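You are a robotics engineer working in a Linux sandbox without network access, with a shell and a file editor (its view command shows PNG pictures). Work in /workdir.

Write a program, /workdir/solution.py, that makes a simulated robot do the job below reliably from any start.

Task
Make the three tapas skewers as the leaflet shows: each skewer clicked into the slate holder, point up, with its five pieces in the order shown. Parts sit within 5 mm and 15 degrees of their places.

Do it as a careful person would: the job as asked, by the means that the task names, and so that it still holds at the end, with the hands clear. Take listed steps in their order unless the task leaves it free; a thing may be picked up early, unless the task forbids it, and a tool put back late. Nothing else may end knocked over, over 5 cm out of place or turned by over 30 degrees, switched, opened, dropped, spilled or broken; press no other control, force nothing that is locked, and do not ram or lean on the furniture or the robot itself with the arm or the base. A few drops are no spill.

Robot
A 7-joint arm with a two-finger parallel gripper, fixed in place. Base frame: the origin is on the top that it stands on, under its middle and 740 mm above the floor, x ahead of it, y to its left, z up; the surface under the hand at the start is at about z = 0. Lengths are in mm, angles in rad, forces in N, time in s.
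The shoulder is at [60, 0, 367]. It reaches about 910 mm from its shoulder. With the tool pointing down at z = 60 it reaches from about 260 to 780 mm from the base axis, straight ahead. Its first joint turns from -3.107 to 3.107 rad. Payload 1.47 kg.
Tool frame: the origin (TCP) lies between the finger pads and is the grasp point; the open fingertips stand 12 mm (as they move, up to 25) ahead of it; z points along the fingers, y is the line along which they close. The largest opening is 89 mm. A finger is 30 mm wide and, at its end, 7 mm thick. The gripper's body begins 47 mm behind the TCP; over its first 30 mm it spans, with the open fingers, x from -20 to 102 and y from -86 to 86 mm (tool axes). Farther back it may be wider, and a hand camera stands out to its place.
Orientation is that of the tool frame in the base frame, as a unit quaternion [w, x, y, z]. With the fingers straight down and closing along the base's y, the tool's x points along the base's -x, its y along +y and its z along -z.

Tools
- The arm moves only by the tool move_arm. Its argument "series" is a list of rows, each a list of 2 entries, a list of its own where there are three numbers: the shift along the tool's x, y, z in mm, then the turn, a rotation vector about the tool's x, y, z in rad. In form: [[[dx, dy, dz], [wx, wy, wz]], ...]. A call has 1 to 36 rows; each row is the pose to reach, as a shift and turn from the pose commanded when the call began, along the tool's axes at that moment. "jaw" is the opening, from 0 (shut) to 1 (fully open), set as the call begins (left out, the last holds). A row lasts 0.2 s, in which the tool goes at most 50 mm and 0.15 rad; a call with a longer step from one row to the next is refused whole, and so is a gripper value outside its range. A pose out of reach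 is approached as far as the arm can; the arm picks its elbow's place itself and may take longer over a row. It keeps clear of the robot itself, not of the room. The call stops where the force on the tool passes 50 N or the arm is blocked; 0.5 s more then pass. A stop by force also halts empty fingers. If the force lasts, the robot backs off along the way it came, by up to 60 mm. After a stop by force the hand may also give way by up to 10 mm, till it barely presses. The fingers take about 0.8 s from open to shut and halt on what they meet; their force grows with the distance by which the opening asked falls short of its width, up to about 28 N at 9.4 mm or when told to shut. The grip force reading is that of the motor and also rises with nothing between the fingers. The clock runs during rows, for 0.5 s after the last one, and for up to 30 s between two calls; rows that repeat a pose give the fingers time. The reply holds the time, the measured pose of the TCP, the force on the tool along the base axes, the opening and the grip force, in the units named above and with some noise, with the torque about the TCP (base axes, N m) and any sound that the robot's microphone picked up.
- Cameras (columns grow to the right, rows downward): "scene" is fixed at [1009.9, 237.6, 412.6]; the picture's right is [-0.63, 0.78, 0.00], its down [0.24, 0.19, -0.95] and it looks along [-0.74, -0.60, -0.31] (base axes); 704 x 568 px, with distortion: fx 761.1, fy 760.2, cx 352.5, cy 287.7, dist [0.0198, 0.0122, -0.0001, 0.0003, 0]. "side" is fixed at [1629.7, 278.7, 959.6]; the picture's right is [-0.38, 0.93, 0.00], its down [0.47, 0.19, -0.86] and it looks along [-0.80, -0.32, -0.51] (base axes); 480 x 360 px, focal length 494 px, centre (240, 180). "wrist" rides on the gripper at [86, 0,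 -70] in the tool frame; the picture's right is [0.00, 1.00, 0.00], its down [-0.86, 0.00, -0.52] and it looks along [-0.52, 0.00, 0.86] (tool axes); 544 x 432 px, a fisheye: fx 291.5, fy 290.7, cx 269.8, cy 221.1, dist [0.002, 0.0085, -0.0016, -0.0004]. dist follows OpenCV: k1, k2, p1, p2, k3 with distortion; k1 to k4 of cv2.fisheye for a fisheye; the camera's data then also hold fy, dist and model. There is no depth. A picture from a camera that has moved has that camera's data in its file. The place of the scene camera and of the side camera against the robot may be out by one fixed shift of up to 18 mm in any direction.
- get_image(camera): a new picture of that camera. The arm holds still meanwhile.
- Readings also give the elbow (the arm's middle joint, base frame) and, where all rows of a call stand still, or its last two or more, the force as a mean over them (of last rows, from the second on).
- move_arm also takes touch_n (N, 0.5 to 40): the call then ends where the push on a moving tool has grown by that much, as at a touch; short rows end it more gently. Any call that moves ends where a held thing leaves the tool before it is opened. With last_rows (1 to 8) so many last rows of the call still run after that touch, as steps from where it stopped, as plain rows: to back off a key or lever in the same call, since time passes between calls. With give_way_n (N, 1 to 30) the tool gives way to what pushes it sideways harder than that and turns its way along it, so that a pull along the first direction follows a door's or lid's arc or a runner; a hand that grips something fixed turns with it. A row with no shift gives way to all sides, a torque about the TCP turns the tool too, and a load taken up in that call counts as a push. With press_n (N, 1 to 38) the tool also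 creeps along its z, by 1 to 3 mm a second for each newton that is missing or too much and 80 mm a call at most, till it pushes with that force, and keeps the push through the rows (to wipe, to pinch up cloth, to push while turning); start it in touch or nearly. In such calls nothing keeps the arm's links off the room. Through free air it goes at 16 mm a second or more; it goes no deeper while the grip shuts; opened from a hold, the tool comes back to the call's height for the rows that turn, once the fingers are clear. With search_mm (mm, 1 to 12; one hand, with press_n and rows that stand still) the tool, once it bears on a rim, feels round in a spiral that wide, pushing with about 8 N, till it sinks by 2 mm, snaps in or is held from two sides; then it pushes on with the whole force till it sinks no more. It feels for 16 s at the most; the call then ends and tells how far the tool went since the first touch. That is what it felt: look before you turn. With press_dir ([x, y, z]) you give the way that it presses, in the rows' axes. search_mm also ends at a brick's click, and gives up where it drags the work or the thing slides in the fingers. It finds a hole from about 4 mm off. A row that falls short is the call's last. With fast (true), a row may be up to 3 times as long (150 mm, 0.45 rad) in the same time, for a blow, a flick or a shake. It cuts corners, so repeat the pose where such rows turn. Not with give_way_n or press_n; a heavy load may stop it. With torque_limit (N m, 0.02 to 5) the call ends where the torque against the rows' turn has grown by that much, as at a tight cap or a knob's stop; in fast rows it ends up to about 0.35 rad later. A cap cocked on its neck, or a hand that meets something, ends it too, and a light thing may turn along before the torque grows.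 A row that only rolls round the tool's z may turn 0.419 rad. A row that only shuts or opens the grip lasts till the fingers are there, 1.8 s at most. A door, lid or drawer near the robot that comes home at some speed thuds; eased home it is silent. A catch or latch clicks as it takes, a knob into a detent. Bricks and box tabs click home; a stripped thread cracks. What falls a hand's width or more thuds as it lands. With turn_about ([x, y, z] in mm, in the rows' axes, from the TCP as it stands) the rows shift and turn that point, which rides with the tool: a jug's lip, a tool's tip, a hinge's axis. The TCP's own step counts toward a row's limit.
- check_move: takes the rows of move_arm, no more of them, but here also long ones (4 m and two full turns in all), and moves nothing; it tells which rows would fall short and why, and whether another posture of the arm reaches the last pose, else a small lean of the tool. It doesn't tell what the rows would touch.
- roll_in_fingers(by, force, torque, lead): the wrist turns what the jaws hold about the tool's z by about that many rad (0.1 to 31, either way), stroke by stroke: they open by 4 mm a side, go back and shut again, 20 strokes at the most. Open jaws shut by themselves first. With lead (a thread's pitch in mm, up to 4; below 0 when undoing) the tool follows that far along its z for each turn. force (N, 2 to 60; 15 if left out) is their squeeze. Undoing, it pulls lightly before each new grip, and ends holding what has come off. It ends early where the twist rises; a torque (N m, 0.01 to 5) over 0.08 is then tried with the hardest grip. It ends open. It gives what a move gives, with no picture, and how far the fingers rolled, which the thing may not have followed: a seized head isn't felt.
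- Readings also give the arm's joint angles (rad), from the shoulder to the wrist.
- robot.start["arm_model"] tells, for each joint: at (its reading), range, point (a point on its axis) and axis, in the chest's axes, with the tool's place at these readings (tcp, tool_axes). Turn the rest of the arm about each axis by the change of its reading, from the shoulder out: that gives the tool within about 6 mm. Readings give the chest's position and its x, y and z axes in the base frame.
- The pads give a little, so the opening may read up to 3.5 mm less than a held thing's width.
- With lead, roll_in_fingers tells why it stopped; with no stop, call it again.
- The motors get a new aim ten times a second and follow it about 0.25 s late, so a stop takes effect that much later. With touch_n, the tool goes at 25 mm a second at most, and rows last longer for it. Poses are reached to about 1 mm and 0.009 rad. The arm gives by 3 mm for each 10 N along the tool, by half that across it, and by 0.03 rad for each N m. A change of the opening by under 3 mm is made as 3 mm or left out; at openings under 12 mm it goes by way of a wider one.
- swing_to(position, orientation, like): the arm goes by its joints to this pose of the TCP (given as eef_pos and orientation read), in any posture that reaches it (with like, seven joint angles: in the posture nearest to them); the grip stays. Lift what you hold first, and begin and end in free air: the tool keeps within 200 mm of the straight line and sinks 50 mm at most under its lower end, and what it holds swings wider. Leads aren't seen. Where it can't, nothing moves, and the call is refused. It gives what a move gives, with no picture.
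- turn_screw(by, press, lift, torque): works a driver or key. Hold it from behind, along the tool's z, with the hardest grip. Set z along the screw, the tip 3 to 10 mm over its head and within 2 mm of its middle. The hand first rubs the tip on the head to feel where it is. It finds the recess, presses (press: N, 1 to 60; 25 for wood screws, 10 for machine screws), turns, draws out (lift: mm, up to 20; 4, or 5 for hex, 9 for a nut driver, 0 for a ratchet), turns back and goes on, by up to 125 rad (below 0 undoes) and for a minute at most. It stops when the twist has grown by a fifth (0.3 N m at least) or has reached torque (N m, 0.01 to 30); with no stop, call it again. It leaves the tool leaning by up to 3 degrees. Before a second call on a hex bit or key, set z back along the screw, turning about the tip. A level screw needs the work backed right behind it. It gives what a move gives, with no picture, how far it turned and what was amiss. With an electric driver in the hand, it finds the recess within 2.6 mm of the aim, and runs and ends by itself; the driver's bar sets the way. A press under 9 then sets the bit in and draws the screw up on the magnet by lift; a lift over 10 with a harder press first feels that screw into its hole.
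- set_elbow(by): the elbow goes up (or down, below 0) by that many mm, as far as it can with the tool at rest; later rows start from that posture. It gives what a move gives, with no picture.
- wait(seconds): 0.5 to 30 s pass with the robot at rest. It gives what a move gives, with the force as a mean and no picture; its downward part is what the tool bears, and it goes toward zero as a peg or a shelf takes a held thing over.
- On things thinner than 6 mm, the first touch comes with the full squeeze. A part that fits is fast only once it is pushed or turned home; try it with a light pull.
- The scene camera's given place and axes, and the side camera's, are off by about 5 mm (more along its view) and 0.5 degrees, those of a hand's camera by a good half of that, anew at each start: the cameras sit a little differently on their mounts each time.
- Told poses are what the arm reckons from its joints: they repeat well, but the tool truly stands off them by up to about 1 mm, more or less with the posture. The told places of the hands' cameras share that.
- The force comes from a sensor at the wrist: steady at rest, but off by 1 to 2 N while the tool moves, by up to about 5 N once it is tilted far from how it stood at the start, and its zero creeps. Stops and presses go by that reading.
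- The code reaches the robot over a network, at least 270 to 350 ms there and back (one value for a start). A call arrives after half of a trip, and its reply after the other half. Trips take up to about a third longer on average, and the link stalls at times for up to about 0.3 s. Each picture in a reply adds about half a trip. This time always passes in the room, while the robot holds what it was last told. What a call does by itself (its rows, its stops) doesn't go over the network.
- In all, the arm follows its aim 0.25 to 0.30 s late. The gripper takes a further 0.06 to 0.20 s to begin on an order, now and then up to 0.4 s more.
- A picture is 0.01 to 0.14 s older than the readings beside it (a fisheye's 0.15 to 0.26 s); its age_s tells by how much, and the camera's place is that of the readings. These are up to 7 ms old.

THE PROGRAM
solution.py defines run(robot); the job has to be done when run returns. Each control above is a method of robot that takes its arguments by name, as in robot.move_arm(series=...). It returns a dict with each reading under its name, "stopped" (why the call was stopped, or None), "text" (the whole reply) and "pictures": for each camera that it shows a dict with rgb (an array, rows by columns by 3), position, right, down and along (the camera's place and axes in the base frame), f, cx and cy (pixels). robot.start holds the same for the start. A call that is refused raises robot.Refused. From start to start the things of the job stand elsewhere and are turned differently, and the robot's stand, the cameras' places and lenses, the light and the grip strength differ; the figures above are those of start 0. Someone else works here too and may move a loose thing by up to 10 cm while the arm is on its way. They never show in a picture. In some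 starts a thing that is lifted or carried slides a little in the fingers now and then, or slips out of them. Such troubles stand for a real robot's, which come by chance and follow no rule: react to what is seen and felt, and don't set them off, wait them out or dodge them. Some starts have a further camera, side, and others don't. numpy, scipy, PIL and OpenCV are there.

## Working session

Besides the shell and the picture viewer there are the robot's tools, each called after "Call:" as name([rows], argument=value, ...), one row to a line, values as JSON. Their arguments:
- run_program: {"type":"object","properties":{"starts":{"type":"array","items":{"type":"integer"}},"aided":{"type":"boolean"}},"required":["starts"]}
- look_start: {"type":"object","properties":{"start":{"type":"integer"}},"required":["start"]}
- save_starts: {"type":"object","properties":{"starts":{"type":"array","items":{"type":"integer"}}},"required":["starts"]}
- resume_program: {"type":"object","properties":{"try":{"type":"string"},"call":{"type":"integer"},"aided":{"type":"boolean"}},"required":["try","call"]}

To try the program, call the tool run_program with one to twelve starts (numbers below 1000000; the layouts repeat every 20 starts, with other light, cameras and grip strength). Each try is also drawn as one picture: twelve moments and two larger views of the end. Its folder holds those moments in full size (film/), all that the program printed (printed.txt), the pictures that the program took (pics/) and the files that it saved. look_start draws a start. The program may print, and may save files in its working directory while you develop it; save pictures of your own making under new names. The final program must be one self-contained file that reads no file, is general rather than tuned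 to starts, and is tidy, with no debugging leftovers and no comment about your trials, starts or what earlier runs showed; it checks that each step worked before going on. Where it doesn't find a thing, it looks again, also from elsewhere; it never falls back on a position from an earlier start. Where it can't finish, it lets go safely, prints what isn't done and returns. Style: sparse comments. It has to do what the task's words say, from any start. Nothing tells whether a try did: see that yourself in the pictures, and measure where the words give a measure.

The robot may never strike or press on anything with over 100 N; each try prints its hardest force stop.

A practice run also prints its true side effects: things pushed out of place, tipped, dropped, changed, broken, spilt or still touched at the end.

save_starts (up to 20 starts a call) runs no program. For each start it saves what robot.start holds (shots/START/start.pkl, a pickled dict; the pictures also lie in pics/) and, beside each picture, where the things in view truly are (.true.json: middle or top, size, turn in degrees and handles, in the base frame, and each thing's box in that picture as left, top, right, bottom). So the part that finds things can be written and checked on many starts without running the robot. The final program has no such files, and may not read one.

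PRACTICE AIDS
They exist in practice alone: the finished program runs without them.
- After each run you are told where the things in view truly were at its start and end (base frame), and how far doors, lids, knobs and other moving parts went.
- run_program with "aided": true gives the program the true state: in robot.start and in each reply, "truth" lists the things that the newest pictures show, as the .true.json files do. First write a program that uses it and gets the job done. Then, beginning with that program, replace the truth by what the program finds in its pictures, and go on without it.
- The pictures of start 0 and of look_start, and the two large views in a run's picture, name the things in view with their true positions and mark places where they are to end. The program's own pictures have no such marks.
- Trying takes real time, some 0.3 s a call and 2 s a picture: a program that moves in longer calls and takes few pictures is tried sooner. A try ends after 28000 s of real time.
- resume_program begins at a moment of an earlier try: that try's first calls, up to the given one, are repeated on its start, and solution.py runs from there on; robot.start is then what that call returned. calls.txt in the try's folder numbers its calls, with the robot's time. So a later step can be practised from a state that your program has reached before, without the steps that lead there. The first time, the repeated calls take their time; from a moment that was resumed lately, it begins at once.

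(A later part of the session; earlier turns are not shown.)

```bash
cd /workdir && cat dev/p6_job.py; cat dev/dbg.py
```

```text
CRUISE, OVERHEAD = 205.0, 330.0
# x, y and z against the holder's top, swivel and lean.
OUTLOOKS = [(0, -40, 260, 0, 5), (-240, -30, 250, -50, 20), (-130, -20, 230, -40, 38), (0, 0, 185, 0, 38),
            (60, 20, 200, -80, 20), (280, 0, 190, -70, 15), (200, -40, 200, -30, 38)]
TAPS = np.vstack([np.zeros((2, 3))] + [1.2 * k * heading(np.arange(0, 360, 60 / k)) for k in (1, 2)])
Grasp = namedtuple("Grasp", "pose opening lift merit")
Held = namedtuple("Held", "kind spot")


class Cook:
    def __init__(self, robot):
        self.arm, self.world, self.held = Arm(robot), World(), None
        self.mishaps = Trouble, robot.Refused

    # Looking

    def find_holder(self):
        arm = self.arm
        arm.rise(OVERHEAD + 25)
        arm.grip(FULL_OPENING)
        start = arm.facing(arm.p)
        for facing in start + np.array([0, -40, 40, -80, 80, -120, 120]):
            tag("search", facing)  #D
            pose = Pose(arm.model.foot + 420 * heading(facing) + OVERHEAD * UP, facing + 120, 10)
            if abs(facing) < 135 and arm.swing(pose):
                dots = find_dots(arm.look())
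                if dots is not None:
                    return Holder.from_dots(dots)
        raise Trouble("the holder is not found")

    def outlook(self, holder, x, y, z, swivel, lean):
        point = holder.place(x, y, z)
        return Pose(point, self.arm.unwound(point, holder.yaw + 90 + swivel), lean)

    def survey(self):
        arm, holder, views = self.arm, self.find_holder(), []
        for place in OUTLOOKS:
            tag("survey", place[:2])  #D
            self.must(arm.go(self.outlook(holder, *place)) or not arm.stopped)
            views.append(arm.look())
        arm.mount, holder = calibrate(views, holder)
        table = holder.top + lattice((-90, 65, -32), (90, 100, -32), 8) @ yawed(holder.yaw).T
        seen = [view.at(view.rgb, table)[view.at(view.free, table) > 0.99] for view in views]
        arm.white = np.median(np.vstack(seen), axis=0)
        for view in views:
            view.remount(arm.mount)
            view.white = arm.white
        note("cal", arm.mount * [1e3, 1e3, 1e3, 1, 1, 1], holder.top, round(holder.yaw, 2), arm.white)  #D
        self.world.survey(views, holder)
        note("world", len(self.world.skewers), [(p.kind, p.centre.round().tolist()) for p in self.world.pieces])  #D

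    def drift(self, view):
        """How far the holder shows off its known place from this posture."""
        seen = [(dot, dot_place(view, dot)) for dot in self.world.holder.dots()]
        shifts = [place - dot for dot, place in seen if place is not None]
        note("drift", np.round(shifts, 1).tolist())  #D
        if len(shifts) < 2 or np.linalg.norm(shifts, axis=1).max() > 3:
            raise Trouble("the holder is not where it was")
        return np.mean(shifts, axis=0)

    # Moving

    def must(self, arrived):
        if not arrived:
            raise Trouble(self.arm.stopped.split(";")[0] or "a pose is out of reach")

    def travel(self, goal, width=None):
        """Up, across and down; by way of a swing overhead where the straight way is awkward."""
        arm, cloud = self.arm, self.world.obstacles()
        lowest = CRUISE + 60 * bool(self.held and self.held.kind == "handle")
        for z in np.arange(lowest, OVERHEAD, 30.0) if arm.pose else ():
            up, over = arm.pose.at(max(z, arm.pose.point[2])), goal.at(max(z, goal.point[2]))
            across = [up] + up.toward(over, 20)
            if clearance(across, max(arm.opening, width or 0), cloud) > 10 and arm.ease(*across[::4]) > 0.02:
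                if width is not None and arm.pose.point[2] < CRUISE - 15:
                    self.must(arm.go(up))
                if arm.go(up, over, goal, width=width):
                    return
                self.must(not arm.stopped)
                break
        note("swinging")  #D
        self.must(arm.rise(OVERHEAD + 25) or not arm.stopped)
        self.must(arm.swing(goal.at(OVERHEAD)))
        self.must(arm.go(goal, width=width))

    @staticmethod
    def room(pose, opening, cloud):
        return clearance([pose.shifted(h * UP) for h in (0, 10, 22, 36, 55, 80, 105, 135, 165, 200)], opening, cloud)

    def best_grasp(self, foot, width, azimuths, leans, lifts, cloud, slacks=(16, 8)):
        """The roomiest way down to a thing on this foot that the arm can do with ease."""
        arm, options = self.arm, []
        cloud = cloud[apart(cloud[:, :3], foot) < 420]
        for azimuth, lean, lift, slack in itertools.product(azimuths, leans, lifts, slacks):
            pose = Pose(foot + lift * UP, arm.unwound(foot, azimuth), lean)
            gap = self.room(pose, width + slack, cloud)
            if gap > 4 and (gap := min(gap, clearance([pose], width, cloud))) > 4:
                swivel = abs(pose.azimuth - arm.unwound(foot, self.world.holder.yaw + 90))
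                cost = (0.02 * swivel + 3 * (pose.azimuth < arm.facing(foot)) + 0.5 * (lift - lifts[0])
                        + 0.3 * (slacks[0] - slack) + 0.05 * abs(lean - LEAN))
                options.append(Grasp(pose, width + slack, lift, min(gap, 14) - cost))
        best, eases = None, {}
        for grasp in sorted(options, key=lambda grasp: -grasp.merit):
            if best and grasp.merit < best.merit:
                break
            key = grasp.pose.azimuth, grasp.pose.lean
            if key not in eases:
                eases[key] = arm.ease(grasp.pose, grasp.pose.at(CRUISE))
            merit = grasp.merit - 30 * max(0.35 - eases[key], 0)
            if eases[key] > 0.03 and (not best or merit > best.merit):
                best = grasp._replace(merit=merit)
        return best

    def release(self):
        self.arm.grip(2 * SHAPES[self.held.kind].radius + 12)
        self.held = None

    # Skewers

    def handle_on(self, view, foot):
        """The foot of the skewer that stands near this one, or None."""
        handle = Piece("handle", foot + UP * HANDLE_LENGTH / 2).standing([view], 1.0)
        note("handle", handle.centre - foot, np.round([handle.outline, handle.mouth, handle.off_colour], 2).tolist())  #D
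        seen = handle.outline > 0.35 and handle.off_colour < 3 and apart(handle.centre, foot) < 4
        return handle.centre - UP * HANDLE_LENGTH / 2 if seen else None

    def take_skewer(self):
        """Pinches the shaft just over the handle."""
        arm, world = self.arm, self.world
        plans = [(self.best_grasp(foot + UP * (world.table + HANDLE_LENGTH), 3, range(0, 360, 10), [LEAN], [1.5],
                                  world.obstacles(but=foot), slacks=(22,)), foot) for foot in world.skewers]
        plans = [plan for plan in plans if plan[0]]
        if not plans:
            raise Trouble("no skewer stands within reach")
        grasp, known = max(plans, key=lambda plan: plan[0].merit)
        note("skewer grasp", grasp.pose.point, grasp.pose.azimuth, grasp.merit)  #D
        self.travel(grasp.pose.shifted(55 * UP), grasp.opening)
        foot = self.handle_on(arm.look(), known + UP * world.table)
        if foot is None:
            raise Trouble("the skewer is not where it was seen")
        pose = grasp.pose.shifted((foot - known) * [1, 1, 0])
        self.must(arm.go(pose.shifted(10 * UP)))
        self.must(arm.go(pose, step=4, touch_n=3))
        self.held = Held("handle", arm.spot(foot))
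        world.skewers = [other for other in world.skewers if other is not known]
        arm.grip(0)
        self.must(arm.go(pose.shifted(25 * UP), step=10))

    def enter(self, mouth, depth):
        """Feels on the rim how far the skewer has slid, then taps round the mouth till it sinks in."""
        arm, spot = self.arm, self.held.spot
        rim = mouth + 7 * heading(arm.pose.azimuth + 90)
        self.must(arm.bring(spot, rim + 40 * UP))
        arm.bring(spot, rim - 5 * UP, step=2.5, touch_n=3)
        note("rim", arm.where(spot) - rim)  #D
        spot = spot - arm.R[2] * max(arm.where(spot)[2] - rim[2], 0)
        self.must(arm.bring(spot, rim + 4 * UP))
        for tap in TAPS:
            self.must(arm.bring(spot, mouth + tap + 3 * UP))
            arm.bring(spot, mouth + tap - depth * UP, step=2.5, touch_n=5)
            note("tap", arm.where(spot) - mouth)  #D
            if not self.holds("handle"):
                raise Trouble("the skewer has slipped")
            if arm.where(spot)[2] < mouth[2] - 7:
                return
        raise Trouble("the skewer does not enter the hole")

    def set_skewer(self, index):
        arm, world = self.arm, self.world
        tag("skewer", index)  #D
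        if not self.holds("handle"):
            self.take_skewer()
        hole = world.holder.hole(index)
        above = Pose(hole + UP * (HANDLE_LENGTH + 45), arm.unwound(hole, world.holder.yaw + 90))
        self.travel(above)
        if not self.holds("handle"):
            raise Trouble("the skewer has slipped")
        snaps = arm.snaps
        self.enter(hole + self.drift(arm.look()), SEAT_DEPTH + 3)
        for force in (14, 24, 32, 38, 38):
            if arm.snaps == snaps:
                arm.press(force, 5)
                note("pressed", arm.pose.point - hole)  #D
        arm.press(2, 4)
        if arm.snaps == snaps:
            raise Trouble("the skewer does not click in")
        self.release()
        world.stacks[index] = []
        self.must(arm.go(above))
        tag("seated", index)  #D
        if self.handle_on(arm.look(), hole - UP * SEAT_DEPTH) is None:
            del world.stacks[index]
            raise Trouble("the skewer does not stand in its hole")

    # Pieces

    def plan(self, piece, leans):
        shape = piece.shape
        highest = shape.height - 7 if shape.end > 0.9 * shape.radius else shape.height / 2 - 4
        azimuths = bearing(piece.frame[:, 0]) + np.arange(0, 360, 90) if piece.kind == "cheese" else range(0, 360, 10)
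        return self.best_grasp(piece.centre - UP * shape.height / 2, 2 * shape.radius, azimuths, leans,
                               [2.5, highest], self.world.obstacles(but=piece.centre))

    def choose(self, kind):
        """The handiest piece of a kind, and how to take it."""
        pieces = [piece for piece in self.world.pieces if piece.kind == kind]
        for leans in ([LEAN], [25, 12, 0, -15]):
            plans = [(self.plan(piece, leans), piece) for piece in pieces if piece.upright]
            plans = [plan for plan in plans if plan[0]]
            if plans:
                return max(plans, key=lambda plan: plan[0].merit)
        raise Trouble(f"no {kind} is found within reach")

    def confirm(self, piece, view):
        """The piece as a close picture shows it, or None if it is gone."""
        seen = Piece(piece.kind, piece.centre, piece.frame).standing([view], 1.5)
        note("seen", seen.centre, np.round([seen.merit, seen.outline, seen.mouth, seen.off_colour], 2).tolist())  #D
        return seen if seen.outline > 0.27 and seen.off_colour < 3 and apart(seen.centre, piece.centre) < 4 else None

    def pinch(self, piece):
        """Closes a little farther each time till the piece is felt; chorizo bears the least."""
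        arm, width = self.arm, 2 * piece.shape.radius
        bites, enough = ((1.5, 3.1), 0.6) if piece.kind == "chorizo" else ((1.8, 3.2, 4.6), 2.5)
        self.held = Held(piece.kind, arm.spot(piece.centre))
        for bite in bites:
            arm.grip(width + 3)
            arm.grip(width - bite)
            first = arm.squeeze
            arm.grip(width - bite)
            if max(first * (piece.kind == "chorizo"), arm.squeeze) > enough:
                break

    def pick(self, piece, grasp):
        """Takes a standing piece; false if it has been moved."""
        arm, world = self.arm, self.world
        note("grasp", piece.centre, round(grasp.pose.azimuth), grasp.pose.lean, grasp.opening, grasp.lift, round(grasp.merit, 1))  #D
        tag("look", piece.kind)  #D
        self.travel(grasp.pose.shifted(45 * UP), grasp.opening)
        view = arm.look()
        world.observe(view)
        seen = self.confirm(piece, view)
        if seen:
            twist = wrap(bearing(seen.frame[:, 0]) - grasp.pose.azimuth, 90) * (piece.kind == "cheese")
            pose = Pose(grasp.pose.point + (seen.centre - piece.centre), grasp.pose.azimuth + twist, grasp.pose.lean)
            if self.room(pose, grasp.opening, world.obstacles(but=piece.centre)) < 1:
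                return False
            self.must(arm.go(pose.shifted(30 * UP)))
            self.must(arm.go(pose, step=5, touch_n=3))
            tag("between", piece.kind)  #D
            seen = self.confirm(seen, arm.look())
        world.pieces = [other for other in world.pieces if apart(other.centre, piece.centre) > 5]
        if seen:
            self.pinch(seen)
            if self.holds(piece.kind):
                return True
        self.must(arm.go(grasp.pose.shifted(90 * UP), width=grasp.opening))
        tag("again", piece.kind)  #D
        world.observe(arm.look())
        return False

    def fetch(self, kind):
        """Ends with a piece of the kind in the leaning hand."""
        for _ in range(6):
            grasp, piece = self.choose(kind)
            if self.pick(piece, grasp):
                if grasp.pose.lean == LEAN:
                    return
                self.set_down(grasp.pose.lean)
        raise Trouble(f"no {kind} could be taken")

    def free_spot(self, kind, lean):
        """A way down to a clear spot from which the leaning hand can take the piece again."""
        world, cloud = self.world, self.world.obstacles()
        spots = world.holder.top + lattice((-380, -120, 0), (380, 135, 0), 25) @ yawed(world.holder.yaw).T
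        for spot in spots[np.argsort(apart(spots, world.holder.place(0, 80)))]:
            if (apart(cloud[:, :3], spot) - cloud[:, 3]).min() > 32:
                spot[2] = world.surface(spot)
                ways = [self.best_grasp(spot, 2 * SHAPES[kind].radius, range(0, 360, 20), [angle], [2.5], cloud, (16,))
                        for angle in (lean, LEAN)]
                if all(way and way.merit > 3 for way in ways):
                    return spot, ways[0].pose
        raise Trouble("there is no free spot to set a piece down")

    def set_down(self, lean):
        """Stands the held piece on a clear spot with the hand at this lean."""
        arm, (kind, spot) = self.arm, self.held
        foot, pose = self.free_spot(kind, lean)
        centre = foot + UP * SHAPES[kind].height / 2
        tag("aside", kind)  #D
        self.travel(pose.shifted(25 * UP))
        arm.bring(spot, centre, step=2, touch_n=2)
        self.release()
        self.world.pieces.append(Piece(kind, centre, yawed(pose.azimuth)))

    def in_hand(self, view):
        """The held piece as the picture shows it."""
        kind, centre, axes = self.held.kind, self.arm.where(self.held.spot), yawed(self.arm.pose.azimuth)
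        squashed = axes * [1, np.clip(self.arm.opening / 2 / SHAPES[kind].radius, 0.8, 1), 1]

        def place(tries):
            return centre + tries * [1, 1, 0] @ axes.T, np.repeat(squashed[None], len(tries), axis=0)

        piece = Piece(kind, centre, axes).fitted([view], place, [2.5, 0.5, 0.0], 100, 6)
        note("in hand", (piece.centre - centre) @ axes, np.round([piece.merit, piece.outline, piece.mouth, piece.off_colour], 2).tolist())  #D
        return piece

    def holds(self, kind):
        """Whether the fingers feel such a thing; one too soft to be felt is looked for."""
        arm = self.arm
        if not self.held or self.held.kind != kind:
            return False
        if kind == "handle":
            held = arm.opening > 1.5
        else:
            held = arm.squeeze > 0.6 or self.in_hand(arm.look()).off_colour < 3.5
        if not held:
            self.held = None
        return held

    def tops(self, view, index, kind):
        """Whether the picture shows such a piece on what the skewer already bears."""
        centre = self.world.stack_top(index) + UP * SHAPES[kind].height / 2
        top = Piece(kind, centre, yawed(self.world.holder.yaw)).standing([view], 1.0)
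        note("on skewer", top.centre - centre, round(bearing(top.frame[:, 0])), np.round([top.merit, top.outline, top.mouth, top.off_colour], 2).tolist())  #D
        return top.outline > 0.33 and top.off_colour < 2.3 and apart(top.centre, centre) < 4.5

    def thread(self, index, kind):
        arm, world, half = self.arm, self.world, UP * SHAPES[kind].height / 2
        if not self.holds(kind):
            self.fetch(kind)
        tag("hover", kind, index)  #D
        point = world.point_of(index)
        hover = Pose(point + 25 * UP, arm.unwound(point, world.holder.yaw + 90))
        self.travel(hover)
        if not self.holds(kind):
            raise Trouble(f"the {kind} has slipped")
        view = arm.look()
        drift, spot = self.drift(view), (self.in_hand(view).centre - arm.p) @ arm.R
        self.must(arm.bring(spot, point + drift + half + 18 * UP))
        arm.bring(spot, world.stack_top(index) + drift + half + 2 * UP, step=5, touch_n=2.5)
        note("down", arm.where(spot) - half - world.stack_top(index))  #D
        if arm.where(spot)[2] > point[2] - half[2]:
            raise Trouble(f"the {kind} does not pass the point")
        self.release()
        self.must(arm.go(arm.pose.at(CRUISE - 15)))
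        tag("check", kind, index)  #D
        if not self.tops(arm.look(), index, kind):
            raise Trouble(f"the {kind} is not seen on the skewer")
        world.stacks[index].append(kind)

    # The job

    def let_go(self):
        """Puts away what the hand holds."""
        arm, world = self.arm, self.world
        if not self.held or not self.holds(self.held.kind):
            return
        if self.held.kind != "handle":
            return self.set_down(LEAN)
        foot = min((socket for socket in world.sockets if all(apart(socket, other) > 9 for other in world.skewers)),
                   key=lambda socket: apart(socket, world.holder.top))
        grasp = self.best_grasp(foot + UP * HANDLE_LENGTH, 3, range(0, 360, 10), [LEAN], [1.5], world.obstacles(but=foot), (22,))
        self.must(grasp)
        self.travel(grasp.pose.shifted(60 * UP))
        self.enter(foot + UP * (world.table + SOCKET_TOP - TRAY_FLOOR), SOCKET_TOP - TRAY_FLOOR)
        self.release()

    def insist(self, step, *arguments):
        """Tries a step till it works, after every other mishap with an empty hand and a new survey."""
        for attempt in range(7):
            try:
                if attempt and attempt % 2 == 0:
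                    self.let_go()
                    self.survey()
                return step(*arguments)
            except self.mishaps as mishap:
                print("Mishap:", mishap)
                note("MISHAP", mishap)  #D
                reason = mishap
        raise Trouble(reason)

    def work(self):
        self.insist(self.survey)
        for index in range(len(RECIPES)):
            self.insist(self.set_skewer, index)
        for layer in zip(*RECIPES.values()):
            for index, kind in enumerate(layer):
                self.insist(self.thread, index, kind)
        self.travel(self.outlook(self.world.holder, *OUTLOOKS[0]))


def run(robot):
    cook = Cook(robot)
    try:
        cook.work()
    except Trouble as trouble:
        print("Not done:", trouble)


import pickle as _pickle, time as _time
np.set_printoptions(precision=1, suppress=True, linewidth=200)
_LOG = open("log.txt", "w")
_META, _TAG, _TRUTH = [], [""], {}
_STD = ('time_s', 'eef_pos', 'orientation', 'wrist_force', 'wrist_torque', 'opening', 'grasp_force', 'joint angles',
        'elbow', 'chest position', 'chest axes', "joints allow a turn about the tool's z of")


def note(*a):
    print(*a, file=_LOG)
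    _LOG.flush()


def tag(*a):
    _TAG[0] = " ".join(str(x) for x in a)
    note("##", _TAG[0])


class _Spy:
    def __init__(self, robot):
        self._r, self.start, self.n, self.last = robot, robot.start, 0, robot.start

    def __getattr__(self, name):
        def call(**kw):
            try:
                r = getattr(self._r, name)(**kw)
            except self._r.Refused as e:
                note("REFUSED", name, e)
                raise
            self.n += 1
            if name == "get_image":
                _META.append(dict(tag=_TAG[0], cam=kw["camera"], truth=r.get("truth"), p=self.last["eef_pos"],
                                  quat=self.last["orientation"], opening=self.last["opening"], n=self.n))
                _pickle.dump(_META, open("meta.pkl", "wb"))
                if r.get("truth") is not None:
                    _TRUTH["now"] = r["truth"]
                note(self.n, "pic", len(_META) - 1, kw["camera"])
            elif name == "check_move":
                note(self.n, "check", {k: v for k, v in r.items() if k in ("text", "stopped")}, list(r))
            else:
                self.last = r
                extra = [l for l in r["text"].split("\n") if l.split(":")[0] not in _STD]
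                note(self.n, name[:5], len(kw.get("series", [])), {k: np.round(v, 2).tolist() for k, v in kw.items() if k not in ("series", "like", "orientation", "position")} or "",
                     "t", r["time_s"], "p", r["eef_pos"], "F", r["wrist_force"], "o", r["opening"], r["grasp_force"],
                     "q", np.array(r["joint angles"]), r["stopped"] or "", extra or "")
            return r
        return getattr(self._r, name) if name == "Refused" else call


_run = run


def run(robot):
    _run(_Spy(robot))
```

```bash
cd /workdir && cat dev/e11.py dev/e9.py tmp/t9.py tmp/lg.sh; ls; ls runs 2>/dev/null | tail -30
```

```text
def run(robot):
    cook = Cook(robot)
    arm, world = cook.arm, cook.world
    cook.survey()

    def pinch(piece):
        w = 2 * piece.shape.radius
        bites = (1.6, 2.0, 2.3) if piece.kind == "chorizo" else (2.4, 3.2, 4.0, 5.0)
        base, cloud = arm.pose, world.obstacles(but=piece.centre)
        turns = [a for a in (0, 13, 26, -13, -26) if cook.room(Pose(base.point, base.azimuth + a), w + 10, cloud) > 3]
        out = {b: [] for b in bites}
        for i in range(44 if piece.kind == "tomato" else 21):
            bite = bites[i % len(bites)]
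            pose = Pose(base.point, base.azimuth + turns[i % len(turns)])
            arm.grip(w + 10)
            arm.go(pose)
            arm.follow([arm.aim] * 3, w - bite)
            s = "%d:%.1f/%.1f%s" % (i, arm.opening, arm.squeeze, "!" if arm.stopped else "")
            arm.go(pose.shifted(5 * UP), pose, step=2)
            out[bite].append(s + (">%.1f/%.1f" % (arm.opening, arm.squeeze) if abs(float(s.split("/")[1].strip("!")) - arm.squeeze) > 0.6 + 0.25 * arm.squeeze or arm.squeeze < 0.3 or arm.stopped else "") + ("!" if arm.stopped else ""))
            if arm.stopped:
                arm.go(pose)
        for b in bites:
            note("EXP", piece.kind, piece.centre.round()[0], b, " ".join(out[b]))
        arm.grip(w + 14)
    cook.pinch = pinch
    for piece in [p for p in world.pieces if p.kind in ("tomato", "chorizo")]:
        try:
            grasp = cook.plan(piece, [LEAN])
            if grasp:
                cook.pick(piece, grasp)
        except Trouble as t:
            note("T", t)
    arm.rise(300)


KN = {'gherkin chunk': 'gherkin', 'pearl onion': 'onion', 'cherry tomato': 'tomato', 'black olive': 'black olive', 'green olive': 'green olive', 'chorizo slice': 'chorizo', 'cheese cube': 'cheese'}


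def run(robot):
    cook = Cook(robot)
    arm, world = cook.arm, cook.world
    cook.survey()
    rng = np.random.default_rng(int(arm.white[0]))
    cook.take_skewer()
    cook.travel(Pose(world.holder.place(200, 40, 200), arm.unwound(world.holder.top, 90), 45))
    cook.release()
    spots = [(-330, 100), (330, 100), (-100, 110), (100, 110), (0, 90), (-190, -90), (0, 30), (200, -20), (-300, -80), (60, -90)]
    for kind, (x, y) in zip(["green olive", "black olive", "onion", "tomato", "gherkin", "cheese", "chorizo", "black olive", "onion", "tomato"], spots):
        try:
            known = [p for p in world.pieces if getattr(p, "old", 0)]
            cook.fetch(kind)
            cook.travel(Pose(world.holder.place(x, y, 165), arm.unwound(world.holder.place(x, y), 70), rng.uniform(5, 30)))
            cook.release()
        except Trouble as t:
            print(kind, t)
            cook.held = None
    robot.wait(seconds=2)
    for place in OUTLOOKS:
        tag("again", place[:2])
        cook.travel(cook.outlook(world.holder, *place), 89)
        arm.look()
    for t in list(_TRUTH["now"]):
        if t["name"] in KN and t["tilt"] > 5:
            print(t)
            c = np.array(t["centre"])
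            for az in (0, 90, 180):
                pose = Pose(c * [1, 1, 0] + 50 * UP, arm.unwound(c, arm.facing(c) + az - 30), 0)
                if cook.room(pose, 60, world.obstacles()) > 5:
                    tag("examine", KN[t["name"]], *c)
                    cook.travel(pose, 60)
                    arm.look()
exec(open('tmp/t8.py').read().split("if __name__")[0])
run=sys.argv[1]; tg=sys.argv[2] if len(sys.argv)>2 else 'survey'
V,h=prep2(run); S=[v for v in V if v.tag.startswith('survey')][:7]
w=World(); t0=time.time(); w.survey(S,h); print('first',round(time.time()-t0,1),len(w.pieces),{k:w.missing(k) for k in SHAPES if w.missing(k)})
if tg!='survey':
    S=[v for v in V if v.tag.startswith(tg)][-7:]; t0=time.time(); w.survey(S,h); print(round(time.time()-t0,1),len(w.pieces))
    T={tuple(t['centre']):t for v in S for t in v.truth if t['name'] in KN}
    for p in w.pieces:
        t=min(T.values(),key=lambda t:np.linalg.norm(t['centre']-p.centre)); e=np.linalg.norm(t['centre']-p.centre)
        if e>3 or t['tilt']>5 or KN[t['name']]!=p.kind: print(p.kind,p.centre,p.frame[:,2],round(p.merit,2),'|',t['name'],round(e,1),t['tilt'])
    for t in T.values():
        if min(np.linalg.norm(t['centre']-p.centre) for p in w.pieces)>6: print('MISSED',t['name'],t['centre'],t['tilt'])
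    ims=[]
    for v in S[:6]:
        im=np.clip(v.rgb[:,:,::-1]*1.2,0,255).astype(np.uint8).copy()
        for p in w.pieces:
            draw(im,v,p)
            if p.kind=='skewer':
                for q in v.project(p.balls()[10::6,:3]): cv2.circle(im,q.round().astype(int),1,(0,0,255),-1)
        ims.append(im)
    sheet(ims,3)
#!/bin/bash
# lg.sh run from to
sed -n "$2,$3p" /workdir/runs/$1/log.txt | grep -v "^   blob" | sed -E "s/ q \[[^]]*\]//; s/\['mean force[^']*'\]//; s/; the commanded pose.*//; s/move_ //" | cut -c1-${4:-190}
build.sh
dev
pics
runs
shots
solution.py
start0
tmp
007_start9
008_start0
009_start7
010_start0
010_start5
010_start9
011_start9
012_start9
013_start9
014_start9
015_start9
016_start9
017_start0
018_start0
019_start0
019_start5
020_start3
020_start9
021_start1
021_start2
021_start4
021_start5
021_start6
021_start8
022_start1
022_start5
022_start8
023_start1
023_start5
023_start6
```

```bash
cd /workdir && cat tmp/t8.py | head -60; grep -h "in hand" runs/021_*/log.txt | awk '{print $(NF-2), $(NF)}' | tr -d ',]' | sort -n | head -8; grep -h "^handle" runs/021_*/log.txt | head -12; grep -h "^seen" runs/021_*/log.txt | awk '{print $(NF-2)}' | tr -d ',]' | sort -n | head -5
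```

```text
exec(open('tmp/t3.py').read().split("if __name__")[0])
def prep2(run):
    V=runviews(run); S=[v for v in V if v.tag.startswith('survey')]
    for v in V:
        d=find_dots(v)
        if d is not None: break
    m,h=calibrate(S,Holder.from_dots(d))
    g=np.array([h.place(x,y,-32) for x in range(-90,91,10) for y in (70,80,90,100)])
    c=np.concatenate([v.at(v.rgb,g)[v.at(v.free,g)>0.99] for v in S]); w=np.median(c,0)
    for v in V: v.remount(m); v.white=w
    return V,h
def crop(v,p,S=4,r=36,gain=1.5):
    im=cv2.resize(np.clip(v.rgb[:,:,::-1]*gain,0,255).astype(np.uint8),None,fx=S,fy=S,interpolation=cv2.INTER_CUBIC); draw(im,v,p,S=S)
    a=p.frame[:,2]*np.sign(p.frame[:,2]@(v.eye-p.centre))
    o=v.project(p.centre+a*p.shape.height/2+CIRCLE@p.frame.T*p.shape.bore); cv2.polylines(im,[((o+0.5)*S*16-8).astype(np.int32)],False,(0,255,255),1,cv2.LINE_AA,4)
    c=(v.project(p.centre)*S).astype(int); im=cv2.copyMakeBorder(im,r*S,r*S,r*S,r*S,0)
    return im[c[1]:c[1]+2*r*S,c[0]:c[0]+2*r*S]
def sheet(ims,cols):
    while len(ims)%cols: ims.append(ims[0]*0)
    cv2.imwrite('tmp/a.png',np.vstack([np.hstack(ims[i:i+cols]) for i in range(0,len(ims),cols)]))
if __name__=='__main__':
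    V,h=prep2(sys.argv[1]); G={}
    for v in V:
        if v.tag.startswith('examine'): G.setdefault(v.tag,[]).append(v)
    ims=[]
    for tg,vs in G.items():
        w=tg.split(); kind=' '.join(w[1:-3]); c=np.array(w[-3:],float); t=min(vs[0].truth,key=lambda t:np.linalg.norm(t['centre']-c))
        t0=time.time(); p=Piece(kind,c+[1.5,-1.5,0]).resting(vs, 4 if c[2]-SHAPES[kind].radius>1.5 else 0)
        a=p.frame[:,2]*np.sign(p.frame[2,2])
        print(kind,p.centre-c,'tilt',round(np.degrees(np.arccos(a[2]))),t['tilt'],'dir',round(bearing(a)),t['yaw'],np.round([p.merit,p.outline,p.mouth,p.off_colour],2),round(time.time()-t0,1))
        ims+=[crop(v,p,3) for v in vs[:3]]
    sheet(ims,9)
0.06 6.22
0.06 6.27
0.08 6.21
0.13 6.17
0.29 2.15
0.3 1.79
0.32 2.15
0.32 2.21
handle [ 0.1  0.2 20. ] [0.58, 0.08, 1.07]
handle [ 0.2 -0.4 20. ] [0.5, 0.03, 1.06]
handle [ 0.8 -0.4 20. ] [0.58, 0.1, 1.14]
handle [-0.2 -0.9 20. ] [0.49, 0.16, 1.04]
handle [ 0.1 -0.1 20. ] [0.57, 0.1, 1.17]
handle [-0.2 -0.6 20. ] [0.52, 0.06, 1.12]
handle [ 0.4 -0.3 20. ] [0.58, 0.11, 1.28]
handle [ 0.7 -0.2 20. ] [0.52, 0.13, 1.26]
handle [ 0.1  0.2 20. ] [0.59, 0.12, 1.24]
handle [ 0.4 -0.3 20. ] [0.51, 0.22, 1.21]
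handle [ 0.1 -0.2 20. ] [0.59, 0.07, 1.33]
handle [ 0.  -0.7 20. ] [0.49, 0.13, 1.27]
0.02
0.02
0.03
0.1
0.31
```

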